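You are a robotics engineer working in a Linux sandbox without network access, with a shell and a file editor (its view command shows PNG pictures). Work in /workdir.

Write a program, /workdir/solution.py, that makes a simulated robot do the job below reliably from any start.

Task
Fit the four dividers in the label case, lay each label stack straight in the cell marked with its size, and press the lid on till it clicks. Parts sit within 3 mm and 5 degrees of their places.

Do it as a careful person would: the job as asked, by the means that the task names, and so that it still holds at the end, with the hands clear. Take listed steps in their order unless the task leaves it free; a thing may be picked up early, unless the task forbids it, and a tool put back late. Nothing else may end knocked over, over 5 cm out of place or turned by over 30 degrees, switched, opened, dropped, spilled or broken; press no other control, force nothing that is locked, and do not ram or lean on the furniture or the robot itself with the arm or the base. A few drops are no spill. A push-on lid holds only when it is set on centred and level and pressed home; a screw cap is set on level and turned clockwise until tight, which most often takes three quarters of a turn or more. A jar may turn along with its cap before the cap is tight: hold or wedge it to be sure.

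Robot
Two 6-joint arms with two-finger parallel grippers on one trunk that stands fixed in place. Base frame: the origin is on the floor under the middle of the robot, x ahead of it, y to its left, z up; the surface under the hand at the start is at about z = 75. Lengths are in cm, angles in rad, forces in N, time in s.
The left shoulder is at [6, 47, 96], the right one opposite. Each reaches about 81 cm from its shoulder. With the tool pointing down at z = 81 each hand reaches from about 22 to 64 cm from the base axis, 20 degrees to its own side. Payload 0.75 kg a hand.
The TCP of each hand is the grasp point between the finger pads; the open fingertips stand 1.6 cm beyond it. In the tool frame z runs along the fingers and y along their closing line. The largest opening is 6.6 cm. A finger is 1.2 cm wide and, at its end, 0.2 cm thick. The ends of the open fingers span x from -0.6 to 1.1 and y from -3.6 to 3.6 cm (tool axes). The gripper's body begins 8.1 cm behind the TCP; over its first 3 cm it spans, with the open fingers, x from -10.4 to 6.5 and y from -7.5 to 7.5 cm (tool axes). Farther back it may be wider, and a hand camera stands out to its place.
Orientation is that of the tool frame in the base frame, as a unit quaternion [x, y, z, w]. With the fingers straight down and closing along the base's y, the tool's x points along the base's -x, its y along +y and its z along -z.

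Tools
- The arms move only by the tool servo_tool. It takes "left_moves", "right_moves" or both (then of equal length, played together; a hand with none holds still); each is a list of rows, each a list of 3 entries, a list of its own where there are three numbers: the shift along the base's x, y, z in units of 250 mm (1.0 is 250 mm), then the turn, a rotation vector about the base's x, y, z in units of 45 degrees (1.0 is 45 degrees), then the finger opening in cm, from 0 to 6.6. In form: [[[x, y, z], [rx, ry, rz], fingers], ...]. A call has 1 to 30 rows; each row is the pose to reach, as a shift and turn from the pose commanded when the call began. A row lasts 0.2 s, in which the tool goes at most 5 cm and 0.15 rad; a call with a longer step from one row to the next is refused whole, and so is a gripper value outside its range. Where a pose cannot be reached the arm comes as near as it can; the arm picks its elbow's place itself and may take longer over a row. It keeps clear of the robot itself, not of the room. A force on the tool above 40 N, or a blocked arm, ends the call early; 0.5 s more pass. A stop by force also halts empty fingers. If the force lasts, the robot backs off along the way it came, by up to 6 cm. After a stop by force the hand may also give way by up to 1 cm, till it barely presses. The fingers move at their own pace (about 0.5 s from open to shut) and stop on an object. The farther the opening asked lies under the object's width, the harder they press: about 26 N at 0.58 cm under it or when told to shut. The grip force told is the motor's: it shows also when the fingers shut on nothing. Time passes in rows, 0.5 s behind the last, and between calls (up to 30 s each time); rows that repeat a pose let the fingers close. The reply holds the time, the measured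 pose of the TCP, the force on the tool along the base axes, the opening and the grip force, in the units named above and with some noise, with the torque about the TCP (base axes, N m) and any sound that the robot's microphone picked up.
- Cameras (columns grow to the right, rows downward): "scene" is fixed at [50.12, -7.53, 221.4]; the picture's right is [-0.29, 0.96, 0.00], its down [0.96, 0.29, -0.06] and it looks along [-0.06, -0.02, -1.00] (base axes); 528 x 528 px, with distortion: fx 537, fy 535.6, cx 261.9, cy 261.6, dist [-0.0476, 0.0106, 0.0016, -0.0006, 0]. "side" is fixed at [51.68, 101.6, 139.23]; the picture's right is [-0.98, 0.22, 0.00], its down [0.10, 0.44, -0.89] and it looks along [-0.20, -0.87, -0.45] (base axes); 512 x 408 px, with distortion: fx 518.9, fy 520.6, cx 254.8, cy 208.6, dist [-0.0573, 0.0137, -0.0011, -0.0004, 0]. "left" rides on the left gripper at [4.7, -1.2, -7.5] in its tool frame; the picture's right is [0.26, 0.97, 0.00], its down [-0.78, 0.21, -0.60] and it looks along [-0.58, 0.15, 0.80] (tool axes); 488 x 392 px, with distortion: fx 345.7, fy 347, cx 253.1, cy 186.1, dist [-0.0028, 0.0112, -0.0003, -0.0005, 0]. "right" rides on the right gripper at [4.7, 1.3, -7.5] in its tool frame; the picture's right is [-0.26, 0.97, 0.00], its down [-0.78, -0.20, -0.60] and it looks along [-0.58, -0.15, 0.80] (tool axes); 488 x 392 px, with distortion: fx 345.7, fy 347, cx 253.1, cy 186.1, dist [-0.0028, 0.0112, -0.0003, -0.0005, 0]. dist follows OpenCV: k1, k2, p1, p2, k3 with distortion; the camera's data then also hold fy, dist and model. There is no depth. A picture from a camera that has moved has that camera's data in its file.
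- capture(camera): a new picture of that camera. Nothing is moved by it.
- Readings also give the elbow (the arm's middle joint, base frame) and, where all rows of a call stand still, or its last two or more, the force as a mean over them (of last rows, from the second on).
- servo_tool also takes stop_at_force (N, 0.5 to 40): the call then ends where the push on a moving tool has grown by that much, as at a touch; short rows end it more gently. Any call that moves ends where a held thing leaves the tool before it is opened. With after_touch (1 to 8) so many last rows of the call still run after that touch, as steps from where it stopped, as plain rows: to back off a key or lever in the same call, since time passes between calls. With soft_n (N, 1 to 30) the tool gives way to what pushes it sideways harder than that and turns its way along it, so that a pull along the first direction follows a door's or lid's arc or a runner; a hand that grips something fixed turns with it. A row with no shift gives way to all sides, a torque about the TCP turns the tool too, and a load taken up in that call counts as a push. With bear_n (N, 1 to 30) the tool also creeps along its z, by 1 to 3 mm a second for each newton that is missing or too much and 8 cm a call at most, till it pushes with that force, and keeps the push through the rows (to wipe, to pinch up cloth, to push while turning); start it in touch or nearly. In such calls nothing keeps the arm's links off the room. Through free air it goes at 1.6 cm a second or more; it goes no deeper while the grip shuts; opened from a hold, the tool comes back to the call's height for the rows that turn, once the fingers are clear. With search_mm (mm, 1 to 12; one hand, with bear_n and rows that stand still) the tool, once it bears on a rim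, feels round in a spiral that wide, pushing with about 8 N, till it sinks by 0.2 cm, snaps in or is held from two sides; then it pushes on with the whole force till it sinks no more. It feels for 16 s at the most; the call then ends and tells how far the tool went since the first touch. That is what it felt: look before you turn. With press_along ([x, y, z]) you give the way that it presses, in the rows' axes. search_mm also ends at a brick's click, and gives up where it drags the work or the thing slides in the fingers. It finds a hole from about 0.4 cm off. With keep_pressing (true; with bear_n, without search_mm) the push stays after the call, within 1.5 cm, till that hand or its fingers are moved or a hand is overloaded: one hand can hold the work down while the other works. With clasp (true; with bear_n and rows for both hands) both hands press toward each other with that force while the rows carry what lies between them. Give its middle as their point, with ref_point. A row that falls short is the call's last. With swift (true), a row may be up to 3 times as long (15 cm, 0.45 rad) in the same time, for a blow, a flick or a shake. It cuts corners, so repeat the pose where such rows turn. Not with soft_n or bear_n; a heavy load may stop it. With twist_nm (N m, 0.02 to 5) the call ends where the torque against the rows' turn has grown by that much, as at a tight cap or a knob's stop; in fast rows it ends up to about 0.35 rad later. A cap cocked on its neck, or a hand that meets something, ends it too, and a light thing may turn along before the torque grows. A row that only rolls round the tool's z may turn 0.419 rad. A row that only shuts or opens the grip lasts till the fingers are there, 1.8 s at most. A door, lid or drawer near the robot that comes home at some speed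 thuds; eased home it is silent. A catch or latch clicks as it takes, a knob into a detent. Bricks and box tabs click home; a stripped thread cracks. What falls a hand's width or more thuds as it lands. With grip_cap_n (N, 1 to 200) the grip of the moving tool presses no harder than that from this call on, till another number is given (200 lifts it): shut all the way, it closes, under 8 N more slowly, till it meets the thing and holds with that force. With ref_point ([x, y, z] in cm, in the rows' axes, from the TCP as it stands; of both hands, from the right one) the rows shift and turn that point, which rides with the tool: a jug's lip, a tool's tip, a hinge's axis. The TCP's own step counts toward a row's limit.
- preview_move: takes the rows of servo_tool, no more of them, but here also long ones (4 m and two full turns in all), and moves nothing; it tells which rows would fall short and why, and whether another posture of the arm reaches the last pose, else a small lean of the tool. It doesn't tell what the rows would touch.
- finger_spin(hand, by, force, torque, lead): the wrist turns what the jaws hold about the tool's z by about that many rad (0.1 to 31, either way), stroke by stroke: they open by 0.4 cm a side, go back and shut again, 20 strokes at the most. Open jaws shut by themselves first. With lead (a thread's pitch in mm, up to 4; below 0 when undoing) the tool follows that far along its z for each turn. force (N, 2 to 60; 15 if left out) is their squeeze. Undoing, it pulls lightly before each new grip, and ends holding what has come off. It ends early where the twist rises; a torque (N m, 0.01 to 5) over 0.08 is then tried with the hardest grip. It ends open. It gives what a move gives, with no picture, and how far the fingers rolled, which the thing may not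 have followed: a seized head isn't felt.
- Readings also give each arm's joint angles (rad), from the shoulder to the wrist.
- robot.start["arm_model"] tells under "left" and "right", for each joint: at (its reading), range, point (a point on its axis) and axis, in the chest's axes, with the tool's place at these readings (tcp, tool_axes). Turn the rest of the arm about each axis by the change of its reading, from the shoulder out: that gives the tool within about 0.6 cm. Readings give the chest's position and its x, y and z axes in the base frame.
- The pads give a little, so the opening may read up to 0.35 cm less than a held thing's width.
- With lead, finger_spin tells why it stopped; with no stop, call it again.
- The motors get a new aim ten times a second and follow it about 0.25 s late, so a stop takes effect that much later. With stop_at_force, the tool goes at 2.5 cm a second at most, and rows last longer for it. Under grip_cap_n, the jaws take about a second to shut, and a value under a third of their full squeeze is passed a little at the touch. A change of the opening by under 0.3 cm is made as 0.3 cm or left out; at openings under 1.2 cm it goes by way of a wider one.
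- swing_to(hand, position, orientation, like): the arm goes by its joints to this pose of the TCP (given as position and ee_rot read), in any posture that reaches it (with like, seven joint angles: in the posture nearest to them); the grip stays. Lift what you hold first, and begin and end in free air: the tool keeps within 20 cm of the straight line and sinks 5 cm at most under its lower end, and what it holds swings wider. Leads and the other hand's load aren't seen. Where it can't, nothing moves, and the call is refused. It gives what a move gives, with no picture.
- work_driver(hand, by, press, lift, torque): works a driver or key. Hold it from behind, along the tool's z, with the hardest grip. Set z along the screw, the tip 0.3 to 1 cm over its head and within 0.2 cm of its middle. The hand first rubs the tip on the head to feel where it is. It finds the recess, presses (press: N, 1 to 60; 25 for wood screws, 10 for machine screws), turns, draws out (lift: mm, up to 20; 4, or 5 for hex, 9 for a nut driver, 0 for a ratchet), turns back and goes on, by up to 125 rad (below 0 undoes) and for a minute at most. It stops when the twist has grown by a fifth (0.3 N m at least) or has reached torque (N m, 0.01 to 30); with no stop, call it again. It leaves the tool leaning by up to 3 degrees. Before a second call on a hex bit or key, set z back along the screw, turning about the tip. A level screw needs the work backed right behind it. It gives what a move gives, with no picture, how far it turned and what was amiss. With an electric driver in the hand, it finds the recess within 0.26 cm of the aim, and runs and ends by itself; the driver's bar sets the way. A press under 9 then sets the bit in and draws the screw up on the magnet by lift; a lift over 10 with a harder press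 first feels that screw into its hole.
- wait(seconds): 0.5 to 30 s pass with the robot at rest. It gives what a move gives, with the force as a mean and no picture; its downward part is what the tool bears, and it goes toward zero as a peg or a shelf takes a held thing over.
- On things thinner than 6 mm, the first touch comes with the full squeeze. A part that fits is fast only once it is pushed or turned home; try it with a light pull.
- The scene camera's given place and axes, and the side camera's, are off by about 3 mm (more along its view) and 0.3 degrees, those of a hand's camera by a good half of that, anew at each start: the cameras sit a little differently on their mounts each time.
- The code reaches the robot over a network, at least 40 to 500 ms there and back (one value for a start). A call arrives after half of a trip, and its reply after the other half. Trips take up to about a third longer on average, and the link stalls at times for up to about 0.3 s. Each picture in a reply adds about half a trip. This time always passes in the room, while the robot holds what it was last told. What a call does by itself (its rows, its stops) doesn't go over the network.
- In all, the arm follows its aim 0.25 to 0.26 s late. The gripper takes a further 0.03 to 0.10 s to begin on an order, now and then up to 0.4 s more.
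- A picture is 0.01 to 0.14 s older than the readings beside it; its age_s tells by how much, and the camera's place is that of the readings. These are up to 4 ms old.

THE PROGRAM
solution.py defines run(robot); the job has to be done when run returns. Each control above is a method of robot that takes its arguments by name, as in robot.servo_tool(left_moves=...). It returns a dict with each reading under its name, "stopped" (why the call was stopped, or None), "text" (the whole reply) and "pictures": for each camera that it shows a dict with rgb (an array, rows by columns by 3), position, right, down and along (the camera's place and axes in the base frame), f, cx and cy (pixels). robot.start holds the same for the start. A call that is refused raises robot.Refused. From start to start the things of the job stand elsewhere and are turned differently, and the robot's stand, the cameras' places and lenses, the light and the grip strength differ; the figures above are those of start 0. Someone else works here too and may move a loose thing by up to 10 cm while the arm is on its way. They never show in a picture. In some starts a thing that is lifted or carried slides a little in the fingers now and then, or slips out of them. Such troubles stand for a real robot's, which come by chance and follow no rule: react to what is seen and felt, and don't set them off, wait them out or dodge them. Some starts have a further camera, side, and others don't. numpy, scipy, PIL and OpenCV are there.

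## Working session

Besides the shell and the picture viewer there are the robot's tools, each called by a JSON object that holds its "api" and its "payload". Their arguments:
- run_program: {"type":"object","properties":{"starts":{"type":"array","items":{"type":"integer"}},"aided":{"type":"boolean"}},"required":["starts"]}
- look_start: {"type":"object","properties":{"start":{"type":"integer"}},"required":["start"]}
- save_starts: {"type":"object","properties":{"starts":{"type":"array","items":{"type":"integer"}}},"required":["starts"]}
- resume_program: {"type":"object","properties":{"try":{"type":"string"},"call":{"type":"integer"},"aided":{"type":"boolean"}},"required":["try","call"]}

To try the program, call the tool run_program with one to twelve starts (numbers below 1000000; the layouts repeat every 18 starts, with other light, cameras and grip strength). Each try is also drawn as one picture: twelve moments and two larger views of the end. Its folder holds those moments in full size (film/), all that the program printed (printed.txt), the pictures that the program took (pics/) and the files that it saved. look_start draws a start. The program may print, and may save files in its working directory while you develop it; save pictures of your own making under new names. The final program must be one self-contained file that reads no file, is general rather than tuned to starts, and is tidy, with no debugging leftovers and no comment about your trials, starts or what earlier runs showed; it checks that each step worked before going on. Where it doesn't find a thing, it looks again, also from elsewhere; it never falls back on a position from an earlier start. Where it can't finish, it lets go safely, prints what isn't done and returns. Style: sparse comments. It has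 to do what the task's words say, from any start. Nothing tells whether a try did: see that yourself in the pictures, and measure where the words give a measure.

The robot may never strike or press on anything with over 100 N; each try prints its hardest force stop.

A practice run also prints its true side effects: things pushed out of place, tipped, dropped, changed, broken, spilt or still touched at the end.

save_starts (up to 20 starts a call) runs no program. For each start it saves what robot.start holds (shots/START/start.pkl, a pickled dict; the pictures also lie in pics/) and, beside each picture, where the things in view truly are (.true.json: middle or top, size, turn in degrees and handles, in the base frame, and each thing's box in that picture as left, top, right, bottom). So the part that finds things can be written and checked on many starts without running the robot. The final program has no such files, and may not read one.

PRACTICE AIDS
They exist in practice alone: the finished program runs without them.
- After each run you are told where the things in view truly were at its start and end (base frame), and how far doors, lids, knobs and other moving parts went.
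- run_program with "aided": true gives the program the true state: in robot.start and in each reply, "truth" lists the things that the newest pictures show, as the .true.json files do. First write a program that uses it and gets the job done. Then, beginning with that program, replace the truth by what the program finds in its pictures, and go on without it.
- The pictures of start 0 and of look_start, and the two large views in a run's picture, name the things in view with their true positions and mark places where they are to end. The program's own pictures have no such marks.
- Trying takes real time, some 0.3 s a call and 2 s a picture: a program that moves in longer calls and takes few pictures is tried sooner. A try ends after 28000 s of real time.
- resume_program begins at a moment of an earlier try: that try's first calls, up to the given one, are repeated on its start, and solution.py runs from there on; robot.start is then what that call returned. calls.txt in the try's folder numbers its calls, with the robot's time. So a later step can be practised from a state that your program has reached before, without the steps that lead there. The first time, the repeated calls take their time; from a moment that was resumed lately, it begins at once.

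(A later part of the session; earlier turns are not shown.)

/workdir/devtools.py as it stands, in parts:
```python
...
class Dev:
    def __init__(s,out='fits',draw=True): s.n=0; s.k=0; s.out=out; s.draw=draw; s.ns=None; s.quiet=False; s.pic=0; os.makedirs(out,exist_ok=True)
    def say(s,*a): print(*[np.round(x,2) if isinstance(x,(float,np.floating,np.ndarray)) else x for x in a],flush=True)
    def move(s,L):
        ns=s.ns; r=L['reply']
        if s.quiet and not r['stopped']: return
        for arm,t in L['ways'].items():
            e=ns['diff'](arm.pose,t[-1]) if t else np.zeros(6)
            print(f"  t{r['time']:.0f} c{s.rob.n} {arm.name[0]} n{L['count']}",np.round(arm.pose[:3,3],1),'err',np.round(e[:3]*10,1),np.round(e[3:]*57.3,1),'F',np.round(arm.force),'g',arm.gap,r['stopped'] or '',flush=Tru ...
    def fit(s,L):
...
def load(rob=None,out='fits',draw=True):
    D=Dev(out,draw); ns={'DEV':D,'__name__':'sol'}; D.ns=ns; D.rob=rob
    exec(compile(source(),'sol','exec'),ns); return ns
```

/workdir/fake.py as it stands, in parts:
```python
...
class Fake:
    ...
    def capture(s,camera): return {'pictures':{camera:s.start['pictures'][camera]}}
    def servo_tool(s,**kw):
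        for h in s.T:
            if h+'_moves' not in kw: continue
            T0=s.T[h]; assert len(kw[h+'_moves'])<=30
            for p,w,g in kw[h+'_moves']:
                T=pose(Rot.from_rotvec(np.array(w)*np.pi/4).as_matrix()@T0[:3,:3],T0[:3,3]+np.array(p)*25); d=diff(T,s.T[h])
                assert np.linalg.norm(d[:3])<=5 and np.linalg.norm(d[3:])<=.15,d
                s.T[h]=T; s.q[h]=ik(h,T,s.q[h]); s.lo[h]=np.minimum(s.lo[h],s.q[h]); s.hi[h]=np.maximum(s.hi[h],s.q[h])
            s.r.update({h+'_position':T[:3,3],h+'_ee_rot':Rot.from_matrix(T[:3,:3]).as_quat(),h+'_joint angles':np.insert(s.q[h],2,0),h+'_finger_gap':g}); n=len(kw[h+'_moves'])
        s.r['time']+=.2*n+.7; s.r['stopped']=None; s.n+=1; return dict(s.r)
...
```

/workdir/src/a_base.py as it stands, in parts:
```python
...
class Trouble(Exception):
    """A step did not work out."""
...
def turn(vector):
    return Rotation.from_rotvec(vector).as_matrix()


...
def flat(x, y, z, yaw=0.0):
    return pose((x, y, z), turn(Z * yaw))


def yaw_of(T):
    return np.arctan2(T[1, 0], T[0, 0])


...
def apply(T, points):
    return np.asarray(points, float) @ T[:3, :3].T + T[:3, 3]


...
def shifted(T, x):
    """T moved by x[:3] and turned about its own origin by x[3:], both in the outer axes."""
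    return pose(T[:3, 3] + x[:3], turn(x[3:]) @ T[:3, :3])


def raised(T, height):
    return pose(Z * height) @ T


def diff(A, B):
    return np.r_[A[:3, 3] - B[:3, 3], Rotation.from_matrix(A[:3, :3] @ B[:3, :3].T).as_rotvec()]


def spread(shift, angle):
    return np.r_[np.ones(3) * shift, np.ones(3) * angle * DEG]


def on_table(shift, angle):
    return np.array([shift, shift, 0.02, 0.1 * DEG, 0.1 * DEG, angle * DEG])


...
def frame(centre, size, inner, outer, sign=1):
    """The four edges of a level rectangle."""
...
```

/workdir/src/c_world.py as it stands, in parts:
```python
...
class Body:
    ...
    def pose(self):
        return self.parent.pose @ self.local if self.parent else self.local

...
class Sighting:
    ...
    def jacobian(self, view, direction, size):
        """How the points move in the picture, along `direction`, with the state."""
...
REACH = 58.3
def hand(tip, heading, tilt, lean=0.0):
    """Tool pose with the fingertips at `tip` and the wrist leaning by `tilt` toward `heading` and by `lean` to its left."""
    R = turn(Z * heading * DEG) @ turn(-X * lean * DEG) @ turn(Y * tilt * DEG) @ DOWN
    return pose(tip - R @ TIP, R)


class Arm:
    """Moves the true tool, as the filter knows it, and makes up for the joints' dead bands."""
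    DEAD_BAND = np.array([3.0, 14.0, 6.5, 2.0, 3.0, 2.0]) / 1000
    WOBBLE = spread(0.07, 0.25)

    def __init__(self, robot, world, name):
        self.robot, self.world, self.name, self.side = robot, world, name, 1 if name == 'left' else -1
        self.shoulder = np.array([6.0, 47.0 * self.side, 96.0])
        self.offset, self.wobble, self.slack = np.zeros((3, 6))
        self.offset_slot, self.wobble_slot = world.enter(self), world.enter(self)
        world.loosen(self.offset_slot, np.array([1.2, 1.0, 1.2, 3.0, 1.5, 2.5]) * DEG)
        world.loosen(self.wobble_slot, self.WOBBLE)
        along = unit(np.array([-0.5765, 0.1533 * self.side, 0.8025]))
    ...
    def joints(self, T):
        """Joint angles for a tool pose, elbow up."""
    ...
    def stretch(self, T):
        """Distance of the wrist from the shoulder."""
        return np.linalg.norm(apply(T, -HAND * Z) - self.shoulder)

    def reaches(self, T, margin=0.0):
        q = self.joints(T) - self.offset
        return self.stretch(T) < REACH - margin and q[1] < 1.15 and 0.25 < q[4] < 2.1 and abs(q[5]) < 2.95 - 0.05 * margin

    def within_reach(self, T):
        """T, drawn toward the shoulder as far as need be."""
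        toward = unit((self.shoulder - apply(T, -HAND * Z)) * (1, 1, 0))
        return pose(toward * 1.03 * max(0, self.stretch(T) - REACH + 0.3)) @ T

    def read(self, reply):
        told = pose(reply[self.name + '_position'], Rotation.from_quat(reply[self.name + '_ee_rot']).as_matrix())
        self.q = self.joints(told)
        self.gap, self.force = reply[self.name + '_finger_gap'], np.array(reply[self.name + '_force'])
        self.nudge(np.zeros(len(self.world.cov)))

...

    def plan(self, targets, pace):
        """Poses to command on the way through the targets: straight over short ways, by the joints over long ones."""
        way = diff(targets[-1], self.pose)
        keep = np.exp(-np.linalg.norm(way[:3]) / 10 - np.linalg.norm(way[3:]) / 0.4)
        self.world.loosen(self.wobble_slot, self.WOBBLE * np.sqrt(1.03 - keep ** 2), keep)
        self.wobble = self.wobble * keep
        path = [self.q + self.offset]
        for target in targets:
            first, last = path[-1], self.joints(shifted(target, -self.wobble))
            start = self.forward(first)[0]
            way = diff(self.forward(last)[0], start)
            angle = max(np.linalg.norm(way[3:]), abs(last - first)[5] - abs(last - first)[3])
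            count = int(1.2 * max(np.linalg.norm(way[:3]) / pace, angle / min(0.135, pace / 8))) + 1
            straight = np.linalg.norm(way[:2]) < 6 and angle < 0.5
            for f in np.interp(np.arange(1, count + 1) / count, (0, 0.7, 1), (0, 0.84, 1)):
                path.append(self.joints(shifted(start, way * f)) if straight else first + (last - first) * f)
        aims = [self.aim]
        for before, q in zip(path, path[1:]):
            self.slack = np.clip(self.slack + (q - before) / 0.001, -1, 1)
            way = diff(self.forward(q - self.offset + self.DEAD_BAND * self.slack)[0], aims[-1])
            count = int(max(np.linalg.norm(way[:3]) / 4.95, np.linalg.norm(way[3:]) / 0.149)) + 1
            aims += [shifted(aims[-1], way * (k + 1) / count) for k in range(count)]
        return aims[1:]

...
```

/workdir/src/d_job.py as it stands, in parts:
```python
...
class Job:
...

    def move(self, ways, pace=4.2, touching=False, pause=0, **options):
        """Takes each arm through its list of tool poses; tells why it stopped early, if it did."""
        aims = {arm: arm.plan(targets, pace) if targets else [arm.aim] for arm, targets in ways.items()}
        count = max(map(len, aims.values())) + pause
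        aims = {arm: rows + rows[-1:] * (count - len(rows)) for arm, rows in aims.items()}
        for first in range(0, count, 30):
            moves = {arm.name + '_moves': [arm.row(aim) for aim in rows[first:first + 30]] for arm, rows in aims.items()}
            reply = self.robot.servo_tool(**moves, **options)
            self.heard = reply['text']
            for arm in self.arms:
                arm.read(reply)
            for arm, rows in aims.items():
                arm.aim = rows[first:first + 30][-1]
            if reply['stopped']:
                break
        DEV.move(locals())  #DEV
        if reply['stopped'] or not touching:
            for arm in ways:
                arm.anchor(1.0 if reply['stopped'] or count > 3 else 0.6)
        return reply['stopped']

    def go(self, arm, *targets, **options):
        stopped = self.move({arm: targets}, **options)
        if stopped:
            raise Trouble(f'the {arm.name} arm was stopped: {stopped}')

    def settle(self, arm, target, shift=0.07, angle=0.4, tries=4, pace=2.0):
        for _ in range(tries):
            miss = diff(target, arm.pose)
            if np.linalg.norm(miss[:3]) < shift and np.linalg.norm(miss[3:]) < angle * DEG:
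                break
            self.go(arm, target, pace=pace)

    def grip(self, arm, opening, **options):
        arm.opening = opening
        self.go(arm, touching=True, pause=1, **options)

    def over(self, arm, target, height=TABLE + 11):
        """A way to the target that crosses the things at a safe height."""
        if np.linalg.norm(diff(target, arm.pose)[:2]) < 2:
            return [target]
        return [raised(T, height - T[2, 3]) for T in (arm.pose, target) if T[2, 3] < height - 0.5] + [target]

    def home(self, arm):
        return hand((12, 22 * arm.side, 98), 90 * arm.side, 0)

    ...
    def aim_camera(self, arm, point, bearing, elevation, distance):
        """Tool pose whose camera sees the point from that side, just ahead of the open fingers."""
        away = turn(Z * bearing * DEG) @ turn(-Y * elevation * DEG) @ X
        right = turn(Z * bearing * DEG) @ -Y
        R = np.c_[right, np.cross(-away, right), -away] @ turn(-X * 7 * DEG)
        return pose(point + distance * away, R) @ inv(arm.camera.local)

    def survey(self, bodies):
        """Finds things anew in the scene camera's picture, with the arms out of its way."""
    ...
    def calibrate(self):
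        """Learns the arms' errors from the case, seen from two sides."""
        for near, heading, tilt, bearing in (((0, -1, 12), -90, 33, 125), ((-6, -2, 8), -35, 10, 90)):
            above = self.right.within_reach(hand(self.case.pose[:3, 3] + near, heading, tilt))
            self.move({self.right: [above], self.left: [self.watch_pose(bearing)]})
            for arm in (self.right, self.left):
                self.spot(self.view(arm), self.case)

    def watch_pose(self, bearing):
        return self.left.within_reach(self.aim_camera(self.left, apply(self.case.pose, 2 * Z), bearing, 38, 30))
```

```bash
cd /workdir && python3 - <<'EOF'
p='src/c_world.py'; s=open(p).read()
s=s.replace("    WOBBLE = spread(0.07, 0.25)\n","    COMPLIANCE = 4.5e-5\n    WOBBLE = spread(0.07, 0.25)\n")
s=s.replace("    def plan(self, targets, pace):","    def plan(self, targets, pace, force):")
s=s.replace('''        aims = [self.aim]
        for before, q in zip(path, path[1:]):''','''        if force:
            path += list(np.linspace(path[-1], path[-1] - self.COMPLIANCE * force * self.jacobian[2], 2 + int(force / 4))[1:])
        aims = [self.aim]
        for before, q in zip(path, path[1:]):''')
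open(p,'w').write(s)
p='src/d_job.py'; s=open(p).read()
s=s.replace("def move(self, ways, pace=4.2, touching=False, pause=0, **options):","def move(self, ways, pace=4.2, touching=False, pause=0, force=0, **options):")
s=s.replace("arm.plan(targets, pace)","arm.plan(targets, pace, force)")
s=s.replace("if reply['stopped'] or not touching:","if reply['stopped'] or not (touching or force):")
a=s.index("    def settle(self"); b=s.index("    def grip(self")
s=s[:a]+'''    def settle(self, arm, target, shift, angle, tries=3):
        """Corrects the tool's pose till it lies within these limits, given along and across the fingers and in height."""
        level = turn(Z * yaw_of(target))
        for _ in range(tries):
            miss = diff(target, arm.pose)
            if (abs(miss[:3] @ level) < shift).all() and np.linalg.norm(miss[3:]) < angle * DEG:
                break
            self.go(arm, target, pace=2.0)

'''+s[b:]
a=s.index("    def watch_pose(")
s=s[:a]+'''    def watch_pose(self, bearing):
        return self.left.within_reach(self.aim_camera(self.left, apply(self.case.pose, 2 * Z), bearing, 38, 30))

    def aside(self, arm):
        """A waiting pose clear of the other arm's work."""
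        return hand((34, self.case.pose[1, 3] + 9 + 30 * arm.side, 90), 90 * arm.side, 20)
'''
open(p,'w').write(s)
p='devtools.py'; s=open(p).read()
s=s.replace("""    D=Dev(out,draw); ns={'DEV':D,'__name__':'sol'}; D.ns=ns; D.rob=rob
""","""    import types,sys
    m=types.ModuleType('sol'); sys.modules['sol']=m; ns=m.__dict__
    D=Dev(out,draw); ns['DEV']=D; D.ns=ns; D.rob=rob
""")
s=s.replace("""    def move(s,L):""","""    def save(s,job):
        class P(pickle.Pickler):
            def persistent_id(_,o): return 'robot' if o is job.robot else None
        if isinstance(s.rob,Recorder): P(open(f'job{s.rob.n}.pkl','wb')).dump(job)
    def restore(s,path):
        class U(pickle.Unpickler):
            def persistent_load(_,o): return s.rob
        return U(open(path,'rb')).load()
    def move(s,L):""")
s=s.replace("""r['stopped'] or '',flush=True)""","""r['stopped'] or '',' '.join(x for x in r['text'].split('\\n') if any(w in x.lower() for w in ('sound','click','thud','heard'))),flush=True)""")
s=s.replace("def say(s,*a): print(*[","def say(s,*a): print(*[f'c{s.rob.n}']*(a[0]=='=='),*[")
open(p,'w').write(s)
EOF
cat > src/e_steps.py <<'EOF'

    # ---- taking and letting go

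    def take(self, arm, thing, grasp, opening, company, squeeze=200):
        """Grips the thing with the tool at `grasp` in its frame."""
        def above(height):
            return arm.within_reach(raised(thing.pose @ grasp, height))

        arm.opening = 6.6
        other = self.right if arm is self.left else self.left
        self.move({arm: self.over(arm, above(6)), other: self.over(other, self.aside(other))})
        if not self.spot(self.view(arm), *company, least=0.4):
            raise Trouble(f'the {thing.name} is not in sight')
        self.go(arm, above(2.5), pace=1.5)
        self.spot(self.view(arm), thing)
        arm.opening = opening
        self.go(arm, above(1.8), pace=1.5, pause=1)
        self.settle(arm, above(1.8), (0.3, 0.2, 0.3), 1.0)
        self.go(arm, above(0), pace=1.0)
        self.settle(arm, above(0), (0.2, 0.12, 0.15), 1.0)
        self.grip(arm, 0, grip_cap_n=squeeze)
        closing = abs(grasp[:3, 1]).round()
        slide = diff(inv(thing.pose) @ arm.pose, grasp) * np.r_[1 - closing, closing]
        thing.play = np.r_[0.6 * (1 - closing) + 0.04, (5 * closing + 0.7) * DEG]
        thing.put(arm.pose @ inv(shifted(grasp, slide)), 0.3 * thing.play + spread(0.02, 0.2), arm)
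        self.go(arm, arm.within_reach(raised(arm.pose, 3)), pace=1.0)

    def carry_to(self, thing, place):
        """Tool pose that brings the held thing to this place in the case's frame."""
        return self.case.pose @ place @ inv(thing.local)

    def misfit(self, thing, place):
        """Shift and turn of the thing from its place in the case, in the place's axes."""
        return diff(inv(self.case.pose @ place) @ thing.pose, pose())

    def watch(self, thing, place):
        """Measures the case with both hands' cameras and the thing with the left one."""
        self.spot(self.view(self.right), self.case)
        view = self.view(self.left)
        self.spot(view, self.case)
        seen = self.spot(view, thing, least=0.45)
        DEV.say('  rel', self.misfit(thing, place) / spread(1, 1))  #DEV
        return seen

    def release(self, arm, thing, opening, parent):
        thing.put(thing.pose, spread(0.1, 0.5), parent)
        self.grip(arm, opening)
        self.go(arm, arm.within_reach(raised(arm.pose, 3)), pace=1.0)

    # ---- dividers

    def plan_divider(self, divider, seat):
        options = []
        for heading, flip, tilt in itertools.product((0, 180), (0, np.pi), range(-20, 31, 5)):
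            grasp, place = hand(0.5 * Z, heading, tilt), seat @ flat(0, 0, 0, flip)
            pick, put = divider.pose @ grasp, self.case.pose @ place @ grasp
            if put[1, 0] > -0.5 and all(self.right.reaches(raised(T, h), 1) for T in (pick, put) for h in (0, 5)):
                options.append((abs(tilt - 15) + 4 * abs(self.right.joints(pick) - self.right.joints(put))[5], grasp, place))
        if not options:
            raise Trouble(f'the {divider.name} or its place is out of reach')
        return min(options, key=lambda option: option[0])[1:]

    def fit_divider(self, divider, seat):
        arm, length = self.right, divider.shape.boxes[0][1][0]
        grasp, seat = self.plan_divider(divider, seat)
        self.take(arm, divider, grasp, 2.0, [d for d in self.dividers if not d.parent])
        side = np.sign(grasp[0, 0])
        rim, slope = CASE[2] - CASE_FLOOR, 0.9 / length

        def at(gap, height, pitch=0.0, across=0.0):
            corner = side * length / 2 * X
            return self.carry_to(divider, seat @ pose(corner + (-side * gap, across, height), turn(Y * side * pitch)) @ pose(-corner))

        self.move({arm: self.over(arm, at(0, rim + 3)), self.left: [self.watch_pose(125 if length == LONG else 90)]})
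        self.watch(divider, seat)
        for across in (0, 0, 0.15, -0.15):
            self.go(arm, at(0.25, rim + 0.5, slope), pace=1.0)
            self.watch(divider, seat)
            self.settle(arm, at(0.25, rim + 0.5, slope), (0.1, 0.15, 0.15), 0.6)
            self.go(arm, at(0.25, rim - 0.4, slope), pace=0.6)
            self.go(arm, at(-0.15, rim - 0.4, slope), pace=0.3, touching=True)
            self.go(arm, at(-0.1, rim - 0.35), pace=0.3, touching=True)
            self.watch(divider, seat)
            self.settle(arm, at(0, rim - 0.35, 0, across), (0.3, 0.07, 0.15), 0.5, 4)
            DEV.say('  entry', self.misfit(divider, seat) / spread(1, 1))  #DEV
            self.go(arm, at(0, 1.0, 0, across), pace=0.5, touching=True)
            if self.misfit(divider, seat)[2] < 1.45:
                self.go(arm, at(0, 0), pace=0.5, force=8)
                self.watch(divider, seat)
                off = self.misfit(divider, seat)
                if off[2] + abs(off[4]) * length / 2 < 0.4:
                    break
            DEV.say('stuck', self.misfit(divider, seat) / spread(1, 1))  #DEV
            self.go(arm, at(0, rim + 0.8), pace=0.8)
        else:
            raise Trouble(f'the {divider.name} does not go in')
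        self.go(arm, arm.pose, touching=True)
        self.release(arm, divider, 1.3, self.case)
        divider.play = spread(0.2, 1)
        self.watch(divider, seat)
        DEV.say('placed', self.misfit(divider, seat) / spread(1, 1))  #DEV
        divider.put(self.case.pose @ seat, spread(0.03, 0.2), self.case)

    def fit_dividers(self):
        longs = [flat(s * PITCH[0] / 2, 0, CASE_FLOOR, np.pi / 2) for s in (1, -1)]
        shorts = [flat(0, s * PITCH[1] / 2, CASE_FLOOR) for s in (1, -1)]
        for divider, seat in zip(self.dividers[::2] + self.dividers[1::2], longs + shorts):
            DEV.say('==', divider.name); DEV.save(self)  #DEV
            self.fit_divider(divider, seat)

    # ---- stacks

    def plan_stack(self, arm, source, goal, rough=False):
        """Cost and grasp for moving a stack; a rough grasp may be a little askew."""
        options = [(np.inf, None)]
        skews = range(0, 16, 5) if rough else [0]
        for tilt, lean, skew in itertools.product((10, 15, 20, 25, 30, 35), skews, skews):
            grasp = hand((STACK[2] - 0.9) * Z, (90 + skew) * arm.side, tilt, lean * arm.side)
            room = REACH - max(arm.stretch(raised(T @ grasp, h)) for T in (source, goal) for h in (0, 3))
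            if room > 0.3 and all(arm.reaches(T @ grasp) for T in (source, goal)):
                options.append((tilt + 3 * lean + 4 * skew + 15 * max(0, 2 - room), grasp))
        return min(options, key=lambda option: option[0])

    def cell(self, stack):
        return flat(*PITCH * SIZES[stack.name][1], CASE_FLOOR)

    def take_stack(self, arm, stack, grasp):
        self.take(arm, stack, grasp, 4.4, [stack], squeeze=14)
        if abs(arm.gap - STACK[0]) > 0.5:
            raise Trouble(f'the stack {stack.name} is not in the grip')

    def pass_on(self, stack, spot):
        """The left hand sets the stack down where the right one reaches it."""
        options = []
        for yaw in range(0, -36, -5):
            goal = flat(*spot, TRAY_FLOOR, yaw * DEG)
            cost, grasp = self.plan_stack(self.left, stack.pose, goal, rough=True)
            options.append((cost + self.plan_stack(self.right, goal, self.case.pose @ self.cell(stack))[0] - 0.3 * yaw, goal, grasp))
        cost, goal, grasp = min(options, key=lambda option: option[0])
        if cost == np.inf:
            raise Trouble(f'the stack {stack.name} is out of reach')
        self.take_stack(self.left, stack, grasp)
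        put = goal @ inv(stack.local)
        self.go(self.left, *self.over(self.left, raised(put, 2.5), TABLE + 8.5))
        self.go(self.left, raised(put, -0.1), pace=1.0, touching=True)
        self.release(self.left, stack, 4.4, None)
        stack.play = on_table(0.7, 3)
        stack.put(flat(*stack.pose[:2, 3], TRAY_FLOOR, yaw_of(stack.pose)), on_table(0.3, 4))

    def lay_stack(self, arm, stack, grasp):
        cell = self.cell(stack)
        self.take_stack(arm, stack, grasp)
        self.go(arm, *self.over(arm, arm.within_reach(self.carry_to(stack, raised(cell, 5.5))), TABLE + 8.5))
        for height in (3.0, 1.0):
            view = self.view(arm)
            self.spot(view, self.case)
            self.spot(view, stack)
            DEV.say('  rel', self.misfit(stack, cell) / spread(1, 1))  #DEV
            self.go(arm, self.carry_to(stack, raised(cell, height)), pace=1.0)
            self.settle(arm, self.carry_to(stack, raised(cell, height)), (0.2, 0.2, 0.3), 1.5)
        self.go(arm, self.carry_to(stack, raised(cell, 0.2)), pace=0.6)
        self.settle(arm, self.carry_to(stack, raised(cell, 0.15)), (0.1, 0.1, 0.2), 1.2)
        self.go(arm, self.carry_to(stack, raised(cell, -0.1)), pace=0.6, touching=True)
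        DEV.say('  down', self.misfit(stack, cell) / spread(1, 1))  #DEV
        self.release(arm, stack, arm.gap + 0.6, self.case)
        arm.opening, stack.play = 6.6, on_table(0.4, 3)
        self.go(arm, arm.within_reach(raised(arm.pose, 3)))
        view = self.view(arm)
        self.spot(view, self.case)
        self.spot(view, stack)
        DEV.say('placed', self.misfit(stack, cell) / spread(1, 1))  #DEV

    def lay_stacks(self):
        order = sorted(self.stacks, key=lambda stack: stack.pose[0, 3] + stack.pose[1, 3])
        spot = order[0].pose[:2, 3] - 0.5
        for stack in order:
            DEV.say('==', stack.name); DEV.save(self)  #DEV
            goal = self.case.pose @ self.cell(stack)
            if all(self.plan_stack(arm, stack.pose, goal)[1] is None for arm in self.arms):
                self.pass_on(stack, spot)
            arm = min(self.arms, key=lambda arm: self.plan_stack(arm, stack.pose, goal)[0])
            self.lay_stack(arm, stack, self.plan_stack(arm, stack.pose, goal)[1])

    # ---- lid

    def close_lid(self):
        DEV.say('==', 'lid'); DEV.save(self)  #DEV
        arm, lid, seat = self.right, self.lid, flat(0, 0, CASE[2] - LID[2] + 0.2)
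        grasps = [hand((LID[2] + 0.4) * Z, -90, tilt) for tilt in range(0, 31, 5)]
        grasp = next(g for g in grasps if all(arm.reaches(raised(T @ g, 4), 1) for T in (lid.pose, self.case.pose @ seat)))
        self.take(arm, lid, grasp, 3.5, [lid])
        self.move({arm: self.over(arm, self.carry_to(lid, raised(seat, 4)), TABLE + 10), self.left: [self.watch_pose(125)]})
        self.watch(lid, seat)
        self.move({arm: [self.carry_to(lid, raised(seat, 1.8))], self.left: [self.watch_pose(90)]})
        self.watch(lid, seat)
        self.settle(arm, self.carry_to(lid, raised(seat, 1.3)), (0.08, 0.08, 0.2), 0.5)
        self.watch(lid, seat)
        self.go(arm, self.carry_to(lid, raised(seat, 0.3)), pace=0.4, touching=True)
        self.watch(lid, seat)
        for force in (5, 12, 20, 28, 34):
            self.go(arm, self.carry_to(lid, seat), pace=0.5, force=force)
            DEV.say('press', force, self.misfit(lid, seat) / spread(1, 1), arm.force)  #DEV
            if 'click' in self.heard:
                break
        self.go(arm, arm.pose, touching=True)
        self.release(arm, lid, 3.5, self.case)
        self.watch(lid, seat)
EOF
cat > exp.py <<'EOF'
def main(ns,robot):
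    globals().update(ns); import traceback
    j=Job(robot); L,R=j.arms
    j.survey([j.case,j.lid]+j.stacks+j.dividers)
    j.calibrate()
    for step in (j.fit_dividers,j.lay_stacks,j.close_lid):
        try: step()
        except Trouble as e:
            print('TROUBLE',e)
            for a in j.arms: j.view(a)
            robot.capture(camera='scene')
            break
    j.move({a:j.over(a,j.home(a),93) for a in j.arms}); robot.capture(camera='scene')
EOF
cat > dry.py <<'EOF'
import sys,io,contextlib,fake,devtools,numpy as np
for st in map(int,sys.argv[1:]):
    rob=fake.Fake(st); ns=devtools.load(rob,'viz/fits'); D=ns['DEV']; D.quiet=True; D.say=lambda *a:None
    ns['Job'].spot=lambda *a,**k:True; ns['World'].fit=lambda *a,**k:True
    g=ns['Job'].grip; n=[0]
    def grip(s,arm,o,**k):
        g(s,arm,o,**k)
        if o==0: arm.gap=2.6; n[0]+=1
    ns['Job'].grip=grip; ns['Arm'].DEAD_BAND=np.zeros(6); ns['Arm'].COMPLIANCE=0
    e={}; exec(open('exp.py').read(),e); e['main'](ns,rob); print(st,'t',round(rob.r['time']),'calls',rob.n,'grips',n,rob.lo['right'][3:],rob.hi['right'][[1,4,5]],rob.lo['left'][3:],rob.hi['left'][[1,4,5]])
EOF
export OMP_NUM_THREADS=1; python3 dry.py 0 2 3 6 7 8 9 10 11 12 13 15 17
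```

```text
TROUBLE the stack XL is not in the grip
0 t 178 calls 81 grips [5] [-0.28  0.34 -2.82] [0.95 1.39 2.9 ] [-0.    0.82 -1.23] [0.72 1.56 2.9 ]
TROUBLE the stack XL is not in the grip
2 t 173 calls 80 grips [5] [-0.53  0.29 -2.36] [0.72 1.67 2.9 ] [-0.12  0.71 -1.15] [0.59 1.53 2.9 ]
TROUBLE the stack XL is not in the grip
3 t 155 calls 79 grips [5] [0.   0.92 0.03] [0.96 1.62 2.9 ] [-0.06  1.05 -0.97] [0.84 1.69 2.9 ]
TROUBLE the stack XL is not in the grip
6 t 180 calls 81 grips [5] [-0.46  0.51 -2.4 ] [1.01 1.76 2.9 ] [-0.    0.62 -1.44] [0.52 1.43 2.9 ]
TROUBLE the stack XL is not in the grip
7 t 174 calls 80 grips [5] [-0.32  0.3  -2.9 ] [0.96 1.66 2.9 ] [-0.    0.89 -1.18] [0.86 1.64 2.9 ]
TROUBLE the stack XL is not in the grip
8 t 179 calls 81 grips [5] [-0.4   0.36 -2.4 ] [0.89 1.66 2.9 ] [-0.    0.67 -1.33] [0.54 1.55 2.9 ]
TROUBLE the stack XL is not in the grip
9 t 149 calls 74 grips [5] [-0.01  0.75 -0.02] [0.92 1.62 2.9 ] [-0.04  0.87 -1.05] [0.86 1.83 2.9 ]
TROUBLE the stack XL is not in the grip
10 t 164 calls 81 grips [5] [-0.22  0.43 -2.7 ] [0.94 1.45 2.9 ] [-0.04  1.04 -1.02] [0.84 1.57 2.9 ]
TROUBLE the stack XL is not in the grip
11 t 173 calls 80 grips [5] [-0.25  0.5  -2.71] [1.01 1.59 2.9 ] [-0.    0.86 -1.23] [0.81 1.47 2.9 ]
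TROUBLE the stack XL is not in the grip
12 t 177 calls 81 grips [5] [-0.37  0.36 -2.47] [0.94 1.61 2.9 ] [-0.06  0.74 -1.21] [0.53 1.55 2.9 ]
TROUBLE the stack XL is not in the grip
13 t 178 calls 81 grips [5] [-0.4   0.29 -2.59] [0.81 1.62 2.9 ] [-0.07  0.65 -1.29] [0.48 1.5  2.9 ]
TROUBLE the stack XL is not in the grip
15 t 178 calls 81 grips [5] [-0.45  0.44 -2.13] [0.87 1.67 2.9 ] [-0.12  0.54 -1.36] [0.38 1.62 2.9 ]
TROUBLE the stack XL is not in the grip
17 t 156 calls 79 grips [5] [-0.    0.91 -0.  ] [0.94 1.54 2.9 ] [-0.06  1.09 -0.95] [0.84 1.49 2.9 ]
```

```bash
cd /workdir && sed -i "s/h+'_finger_gap':g}/h+'_finger_gap':g or 2.6}/" fake.py && export OMP_NUM_THREADS=1; python3 dry.py 0 2 3 6 7 8 9 10 11 12 13 15 17
```

```text
0 t 476 calls 280 grips [20] [-0.28  0.34 -2.82] [1.05 1.52 2.9 ] [-0.    0.6  -1.23] [0.99 1.56 2.9 ]
2 t 396 calls 229 grips [15] [-0.53  0.29 -2.36] [1.02 1.67 2.9 ] [-0.12  0.37 -1.15] [1.07 1.53 2.9 ]
3 t 450 calls 258 grips [18] [-0.    0.74  0.03] [1.07 1.62 2.9 ] [-0.06  0.65 -0.97] [0.84 1.69 2.9 ]
6 t 402 calls 230 grips [15] [-0.46  0.51 -2.4 ] [1.06 1.76 2.96] [-0.    0.62 -1.44] [1.   1.43 2.9 ]
7 t 485 calls 289 grips [21] [-0.32  0.3  -2.9 ] [1.05 1.66 2.9 ] [-0.    0.32 -1.18] [1.05 1.64 2.9 ]
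8 t 431 calls 250 grips [17] [-0.4   0.36 -2.4 ] [0.97 1.66 2.9 ] [-0.    0.49 -1.33] [1.04 1.55 2.9 ]
9 t 388 calls 233 grips [16] [-0.01  0.72 -0.02] [1.03 1.62 2.9 ] [-0.04  0.64 -1.05] [0.92 1.83 2.9 ]
10 t 461 calls 260 grips [18] [-0.22  0.43 -2.7 ] [1.09 1.51 2.9 ] [-0.04  0.67 -1.02] [0.87 1.57 2.9 ]
11 t 485 calls 289 grips [21] [-0.25  0.5  -2.71] [1.02 1.59 2.9 ] [-0.    0.4  -1.23] [1.04 1.47 2.9 ]
12 t 426 calls 250 grips [17] [-0.37  0.36 -2.47] [1.01 1.61 2.9 ] [-0.06  0.4  -1.21] [1.04 1.55 2.9 ]
13 t 402 calls 230 grips [15] [-0.4   0.29 -2.59] [0.97 1.62 2.9 ] [-0.07  0.47 -1.29] [1.06 1.5  2.9 ]Traceback (most recent call last):
  File "/workdir/dry.py", line 10, in <module>
    e={}; exec(open('exp.py').read(),e); e['main'](ns,rob); print(st,'t',round(rob.r['time']),'calls',rob.n,'grips',n,rob.lo['right'][3:],rob.hi['right'][[1,4,5]],rob.lo['left'][3:],rob.hi['left'][[1,4,5]])
                                         ~~~~~~~~~^^^^^^^^
  File "<string>", line 7, in main
  File "sol", line 964, in close_lid
StopIteration
```

{"api": "run_program", "payload": {"starts": [0,2,6,9,11,15]}}

```text
start 0: the program ran to its end; ended at 274 s after 187 calls; force stops 0; side effects: none; picture: runs/009_start0/film.png
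truly, at the start (base frame, cm): label case middle [46.7, -11.6, 76.5], turned -89.0 degrees; long divider middle [42.6, -27.8, 76.4], turned 2.0 degrees; short divider middle [42.7, -31.3, 76.4], turned 2.0 degrees; long divider middle [42.8, -34.8, 76.4], turned 2.0 degrees; short divider middle [42.9, -38.3, 76.4], turned 2.0 degrees; label stack middle [43.8, 6.3, 76.5], turned -86.0 degrees; label stack middle [37.7, 22.6, 76.5], turned -93.0 degrees; label stack middle [49.9, 14.7, 76.5], turned -92.0 degrees; label stack middle [37.7, 6.4, 76.5], turned -96.0 degrees; label stack middle [49.9, 22.8, 76.5], turned -83.0 degrees; label stack middle [49.9, 6.3, 76.5], turned -94.0 degrees; label stack middle [43.8, 22.6, 76.5], turned -83.0 degrees; label stack middle [37.7, 14.3, 76.5], turned -85.0 degrees; label stack middle [43.8, 14.5, 76.5], turned -90.0 degrees; case lid middle [43.4, -51.9, 77.0], turned -88.0 degrees; label stack tray middle [43.8, 14.5, 75.6], turned -90.0 degrees
truly, at the end (base frame, cm): label case middle [46.4, -11.5, 76.5], turned -90.0 degrees; long divider middle [49.0, -11.5, 76.4], turned -90.0 degrees; short divider middle [46.4, -8.5, 76.4], turned 0.0 degrees; long divider middle [43.8, -11.5, 76.4], turned -90.0 degrees; short divider middle [46.4, -14.6, 76.4], turned 0.0 degrees; label stack middle [38.7, 5.6, 76.5], turned -88.0 degrees; label stack middle [37.7, 22.6, 76.5], turned -93.0 degrees; label stack middle [49.9, 14.7, 76.5], turned -92.0 degrees; label stack middle [46.4, -5.4, 76.5], turned -90.0 degrees; label stack middle [49.9, 22.8, 76.5], turned -83.0 degrees; label stack middle [49.9, 6.3, 76.5], turned -94.0 degrees; label stack middle [43.8, 22.6, 76.5], turned -83.0 degrees; label stack middle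 [37.7, 14.3, 76.5], turned -85.0 degrees; label stack middle [43.8, 14.5, 76.5], turned -90.0 degrees; case lid middle [43.4, -51.9, 77.0], turned -88.0 degrees; label stack tray middle [43.8, 14.5, 75.6], turned -90.0 degrees

start 2: the program ran to its end; ended at 99 s after 62 calls; force stops 1, the hardest at 40 N; side effects: divider short is still touched; picture: runs/009_start2/film.png
truly, at the start (base frame, cm): label case middle [36.3, -11.4, 76.5], turned -91.0 degrees; long divider middle [33.3, -27.2, 76.4], turned 4.0 degrees; short divider middle [33.6, -30.7, 76.4], turned 4.0 degrees; long divider middle [33.9, -34.2, 76.4], turned 4.0 degrees; short divider middle [34.2, -37.7, 76.4], turned 4.0 degrees; label stack middle [34.9, 5.5, 76.5], turned -88.0 degrees; label stack middle [29.5, 22.0, 76.5], turned -95.0 degrees; label stack middle [41.4, 13.6, 76.5], turned -94.0 degrees; label stack middle [28.8, 5.9, 76.5], turned -99.0 degrees; label stack middle [41.7, 21.7, 76.5], turned -85.0 degrees; label stack middle [41.0, 5.3, 76.5], turned -96.0 degrees; label stack middle [35.6, 21.8, 76.5], turned -86.0 degrees; label stack middle [29.2, 13.8, 76.5], turned -88.0 degrees; label stack middle [35.3, 13.7, 76.5], turned -93.0 degrees; case lid middle [35.2, -51.3, 77.0], turned -86.0 degrees; label stack tray middle [35.3, 13.7, 75.6], turned -92.0 degrees
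truly, at the end (base frame, cm): label case middle [36.3, -11.4, 76.5], turned -91.0 degrees; long divider middle [33.3, -27.1, 76.4], turned 4.0 degrees; short divider middle [37.3, -11.7, 75.5], turned -89.0 degrees; long divider middle [33.9, -34.1, 76.4], turned 4.0 degrees; short divider middle [12.9, -21.3, 99.6], turned -89.0 degrees; label stack middle [34.9, 5.5, 76.5], turned -88.0 degrees; label stack middle [29.5, 22.0, 76.5], turned -95.0 degrees; label stack middle [41.4, 13.6, 76.5], turned -94.0 degrees; label stack middle [28.8, 5.9, 76.5], turned -99.0 degrees; label stack middle [41.7, 21.7, 76.5], turned -85.0 degrees; label stack middle [41.0, 5.3, 76.5], turned -96.0 degrees; label stack middle [35.6, 21.8, 76.5], turned -86.0 degrees; label stack middle [29.2, 13.8, 76.5], turned -88.0 degrees; label stack middle [35.3, 13.7, 76.5], turned -93.0 degrees; case lid middle [35.2, -51.2, 77.0], turned -86.0 degrees; label stack tray middle [35.3, 13.7, 75.6], turned -92.0 degrees

start 6: the program ran to its end; ended at 428 s after 317 calls; force stops 1, the hardest at 40 N; side effects: none; picture: runs/009_start6/film.png
truly, at the start (base frame, cm): label case middle [41.8, -1.1, 76.5], turned -91.0 degrees; long divider middle [46.5, -17.1, 76.4], turned -3.0 degrees; short divider middle [46.3, -20.6, 76.4], turned -3.0 degrees; long divider middle [46.1, -24.1, 76.4], turned -3.0 degrees; short divider middle [45.9, -27.6, 76.4], turned -3.0 degrees; label stack middle [42.9, 16.0, 76.5], turned -91.0 degrees; label stack middle [38.3, 32.8, 76.5], turned -98.0 degrees; label stack middle [49.7, 23.8, 76.5], turned -97.0 degrees; label stack middle [36.8, 16.7, 76.5], turned -101.0 degrees; label stack middle [50.5, 31.9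, 76.5], turned -88.0 degrees; label stack middle [49.0, 15.5, 76.5], turned -99.0 degrees; label stack middle [44.4, 32.3, 76.5], turned -88.0 degrees; label stack middle [37.6, 24.6, 76.5], turned -90.0 degrees; label stack middle [43.6, 24.2, 76.5], turned -95.0 degrees; case lid middle [45.1, -41.2, 77.0], turned -93.0 degrees; label stack tray middle [43.6, 24.2, 75.6], turned -95.0 degrees
truly, at the end (base frame, cm): label case middle [41.8, -1.1, 76.5], turned -92.0 degrees; long divider middle [44.3, -1.2, 76.4], turned -92.0 degrees; short divider middle [41.9, 1.9, 76.4], turned -2.0 degrees; long divider middle [39.2, -1.0, 76.4], turned -92.0 degrees; short divider middle [41.7, -4.2, 76.4], turned -2.0 degrees; label stack middle [47.0, 4.8, 76.5], turned -92.0 degrees; label stack middle [46.8, -1.2, 76.5], turned -92.0 degrees; label stack middle [46.5, -7.3, 76.5], turned -92.0 degrees; label stack middle [41.9, 4.8, 76.5], turned -91.0 degrees; label stack middle [50.5, 31.9, 76.5], turned -88.0 degrees; label stack middle [41.8, -7.3, 76.5], turned -91.0 degrees; label stack middle [44.4, 32.3, 76.5], turned -88.0 degrees; label stack middle [36.7, -1.0, 76.5], turned -91.0 degrees; label stack middle [36.5, -7.3, 76.5], turned -93.0 degrees; case lid middle [45.1, -41.3, 77.0], turned -93.0 degrees; label stack tray middle [43.6, 24.2, 75.6], turned -95.0 degrees

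start 9: the program ran to its end; ended at 466 s after 366 calls; force stops 0; side effects: none; picture: runs/009_start9/film.png
truly, at the start (base frame, cm): label case middle [48.1, -23.0, 76.5], turned -88.0 degrees; long divider middle [45.5, -38.3, 76.4], turned -2.0 degrees; short divider middle [45.3, -41.8, 76.4], turned -2.0 degrees; long divider middle [45.2, -45.3, 76.4], turned -2.0 degrees; short divider middle [45.1, -48.8, 76.4], turned -2.0 degrees; label stack middle [42.5, -3.6, 76.5], turned -84.0 degrees; label stack middle [36.0, 12.5, 76.5], turned -91.0 degrees; label stack middle [48.4, 5.0, 76.5], turned -90.0 degrees; label stack middle [36.4, -3.6, 76.5], turned -95.0 degrees; label stack middle [48.2, 13.1, 76.5], turned -81.0 degrees; label stack middle [48.6, -3.4, 76.5], turned -92.0 degrees; label stack middle [42.1, 12.7, 76.5], turned -82.0 degrees; label stack middle [36.2, 4.3, 76.5], turned -84.0 degrees; label stack middle [42.3, 4.6, 76.5], turned -88.0 degrees; case lid middle [44.5, -62.4, 77.0], turned -92.0 degrees; label stack tray middle [42.3, 4.6, 75.6], turned -88.0 degrees
truly, at the end (base frame, cm): label case middle [48.0, -23.2, 76.5], turned -89.0 degrees; long divider middle [50.5, -23.2, 76.4], turned -89.0 degrees; short divider middle [48.0, -20.2, 76.4], turned 1.0 degrees; long divider middle [45.4, -23.3, 76.4], turned -89.0 degrees; short divider middle [48.0, -26.3, 76.4], turned 1.0 degrees; label stack middle [52.8, -16.9, 76.5], turned -89.0 degrees; label stack middle [52.9, -22.9, 76.5], turned -90.0 degrees; label stack middle [52.9, -28.9, 76.5], turned -90.0 degrees; label stack middle [47.6, -16.9, 76.5], turned -89.0 degrees; label stack middle [47.9, -23.3, 76.5], turned -88.0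 degrees; label stack middle [48.0, -29.2, 76.5], turned -89.0 degrees; label stack middle [42.6, -17.0, 76.5], turned -89.0 degrees; label stack middle [43.0, -23.1, 76.5], turned -89.0 degrees; label stack middle [42.9, -29.2, 76.5], turned -89.0 degrees; case lid middle [48.0, -23.2, 79.0], turned -89.0 degrees; label stack tray middle [42.3, 4.6, 75.6], turned -88.0 degrees

start 11: the program ran to its end; ended at 594 s after 448 calls; force stops 0; side effects: none; picture: runs/009_start11/film.png
truly, at the start (base frame, cm): label case middle [50.0, -11.8, 76.5], turned -96.0 degrees; long divider middle [49.4, -28.3, 76.4], turned 1.0 degrees; short divider middle [49.5, -31.8, 76.4], turned 1.0 degrees; long divider middle [49.6, -35.3, 76.4], turned 1.0 degrees; short divider middle [49.6, -38.8, 76.4], turned 1.0 degrees; label stack middle [49.5, 5.7, 76.5], turned -89.0 degrees; label stack middle [44.4, 22.4, 76.5], turned -97.0 degrees; label stack middle [56.1, 13.7, 76.5], turned -95.0 degrees; label stack middle [43.4, 6.2, 76.5], turned -100.0 degrees; label stack middle [56.6, 21.8, 76.5], turned -87.0 degrees; label stack middle [55.5, 5.4, 76.5], turned -97.0 degrees; label stack middle [50.5, 22.0, 76.5], turned -87.0 degrees; label stack middle [43.9, 14.1, 76.5], turned -89.0 degrees; label stack middle [50.0, 13.9, 76.5], turned -94.0 degrees; case lid middle [49.9, -52.4, 77.0], turned -89.0 degrees; label stack tray middle [50.0, 13.9, 75.6], turned -94.0 degrees
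truly, at the end (base frame, cm): label case middle [49.9, -11.9, 76.5], turned -95.0 degrees; long divider middle [52.4, -12.2, 76.4], turned -95.0 degrees; short divider middle [50.2, -8.9, 76.4], turned -5.0 degrees; long divider middle [47.4, -11.7, 76.4], turned -95.0 degrees; short divider middle [49.6, -15.0, 76.4], turned -5.0 degrees; label stack middle [55.2, -6.1, 76.5], turned -96.0 degrees; label stack middle [54.8, -12.1, 76.5], turned -96.0 degrees; label stack middle [54.4, -18.1, 76.5], turned -95.0 degrees; label stack middle [50.4, -5.6, 76.5], turned -95.0 degrees; label stack middle [49.9, -11.7, 76.5], turned -95.0 degrees; label stack middle [49.2, -17.7, 76.5], turned -96.0 degrees; label stack middle [45.4, -5.3, 76.5], turned -95.0 degrees; label stack middle [44.6, -11.2, 76.5], turned -95.0 degrees; label stack middle [44.2, -17.2, 76.5], turned -95.0 degrees; case lid middle [49.9, -11.9, 79.0], turned -95.0 degrees

start 15: the program ran to its end; ended at 473 s after 376 calls; force stops 1, the hardest at 43 N; side effects: case lid is still touched; picture: runs/009_start15/film.png
truly, at the start (base frame, cm): label case middle [32.2, -1.0, 76.5], turned -91.0 degrees; long divider middle [35.4, -16.1, 76.4], turned 2.0 degrees; short divider middle [35.5, -19.6, 76.4], turned 2.0 degrees; long divider middle [35.6, -23.1, 76.4], turned 2.0 degrees; short divider middle [35.7, -26.6, 76.4], turned 2.0 degrees; label stack middle [33.7, 15.6, 76.5], turned -81.0 degrees; label stack middle [26.3, 31.4, 76.5], turned -88.0 degrees; label stack middle [39.1, 24.5, 76.5], turned -87.0 degrees; label stack middle [27.6, 15.3, 76.5], turned -92.0 degrees; label stack middle [38.5, 32.6, 76.5], turned -78.0 degrees; label stack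 middle [39.8, 16.2, 76.5], turned -89.0 degrees; label stack middle [32.4, 31.9, 76.5], turned -79.0 degrees; label stack middle [27.0, 23.2, 76.5], turned -81.0 degrees; label stack middle [33.1, 23.9, 76.5], turned -85.0 degrees; case lid middle [36.0, -40.2, 77.0], turned -88.0 degrees; pink rag middle [52.0, 0.7, 75.2], its own corners [[48.3, 5.8, 75.0], [47.9, -4.4, 75.1], [51.8, -6.4, 75.4], [58.6, 5.8, 75.4]], 75% lying open
truly, at the end (base frame, cm): label case middle [31.9, -0.1, 76.5], turned -90.0 degrees; long divider middle [34.4, 0.0, 76.4], turned -90.0 degrees; short divider middle [31.9, 3.0, 76.4], turned 0.0 degrees; long divider middle [29.3, 0.0, 76.4], turned -90.0 degrees; short divider middle [31.9, -3.1, 76.4], turned 0.0 degrees; label stack middle [37.0, 6.2, 76.5], turned -90.0 degrees; label stack middle [36.9, -0.1, 76.5], turned -90.0 degrees; label stack middle [36.9, -6.3, 76.5], turned -90.0 degrees; label stack middle [31.8, 6.1, 76.5], turned -90.0 degrees; label stack middle [32.0, -0.3, 76.5], turned -91.0 degrees; label stack middle [32.0, -6.1, 76.5], turned -90.0 degrees; label stack middle [26.8, 6.0, 76.5], turned -90.0 degrees; label stack middle [26.8, 0.0, 76.5], turned -90.0 degrees; label stack middle [26.7, -6.1, 76.5], turned -90.0 degrees; case lid middle [12.9, -21.6, 100.2], turned -90.0 degrees; label stack tray middle [33.1, 23.8, 75.6], turned -85.0 degrees
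```

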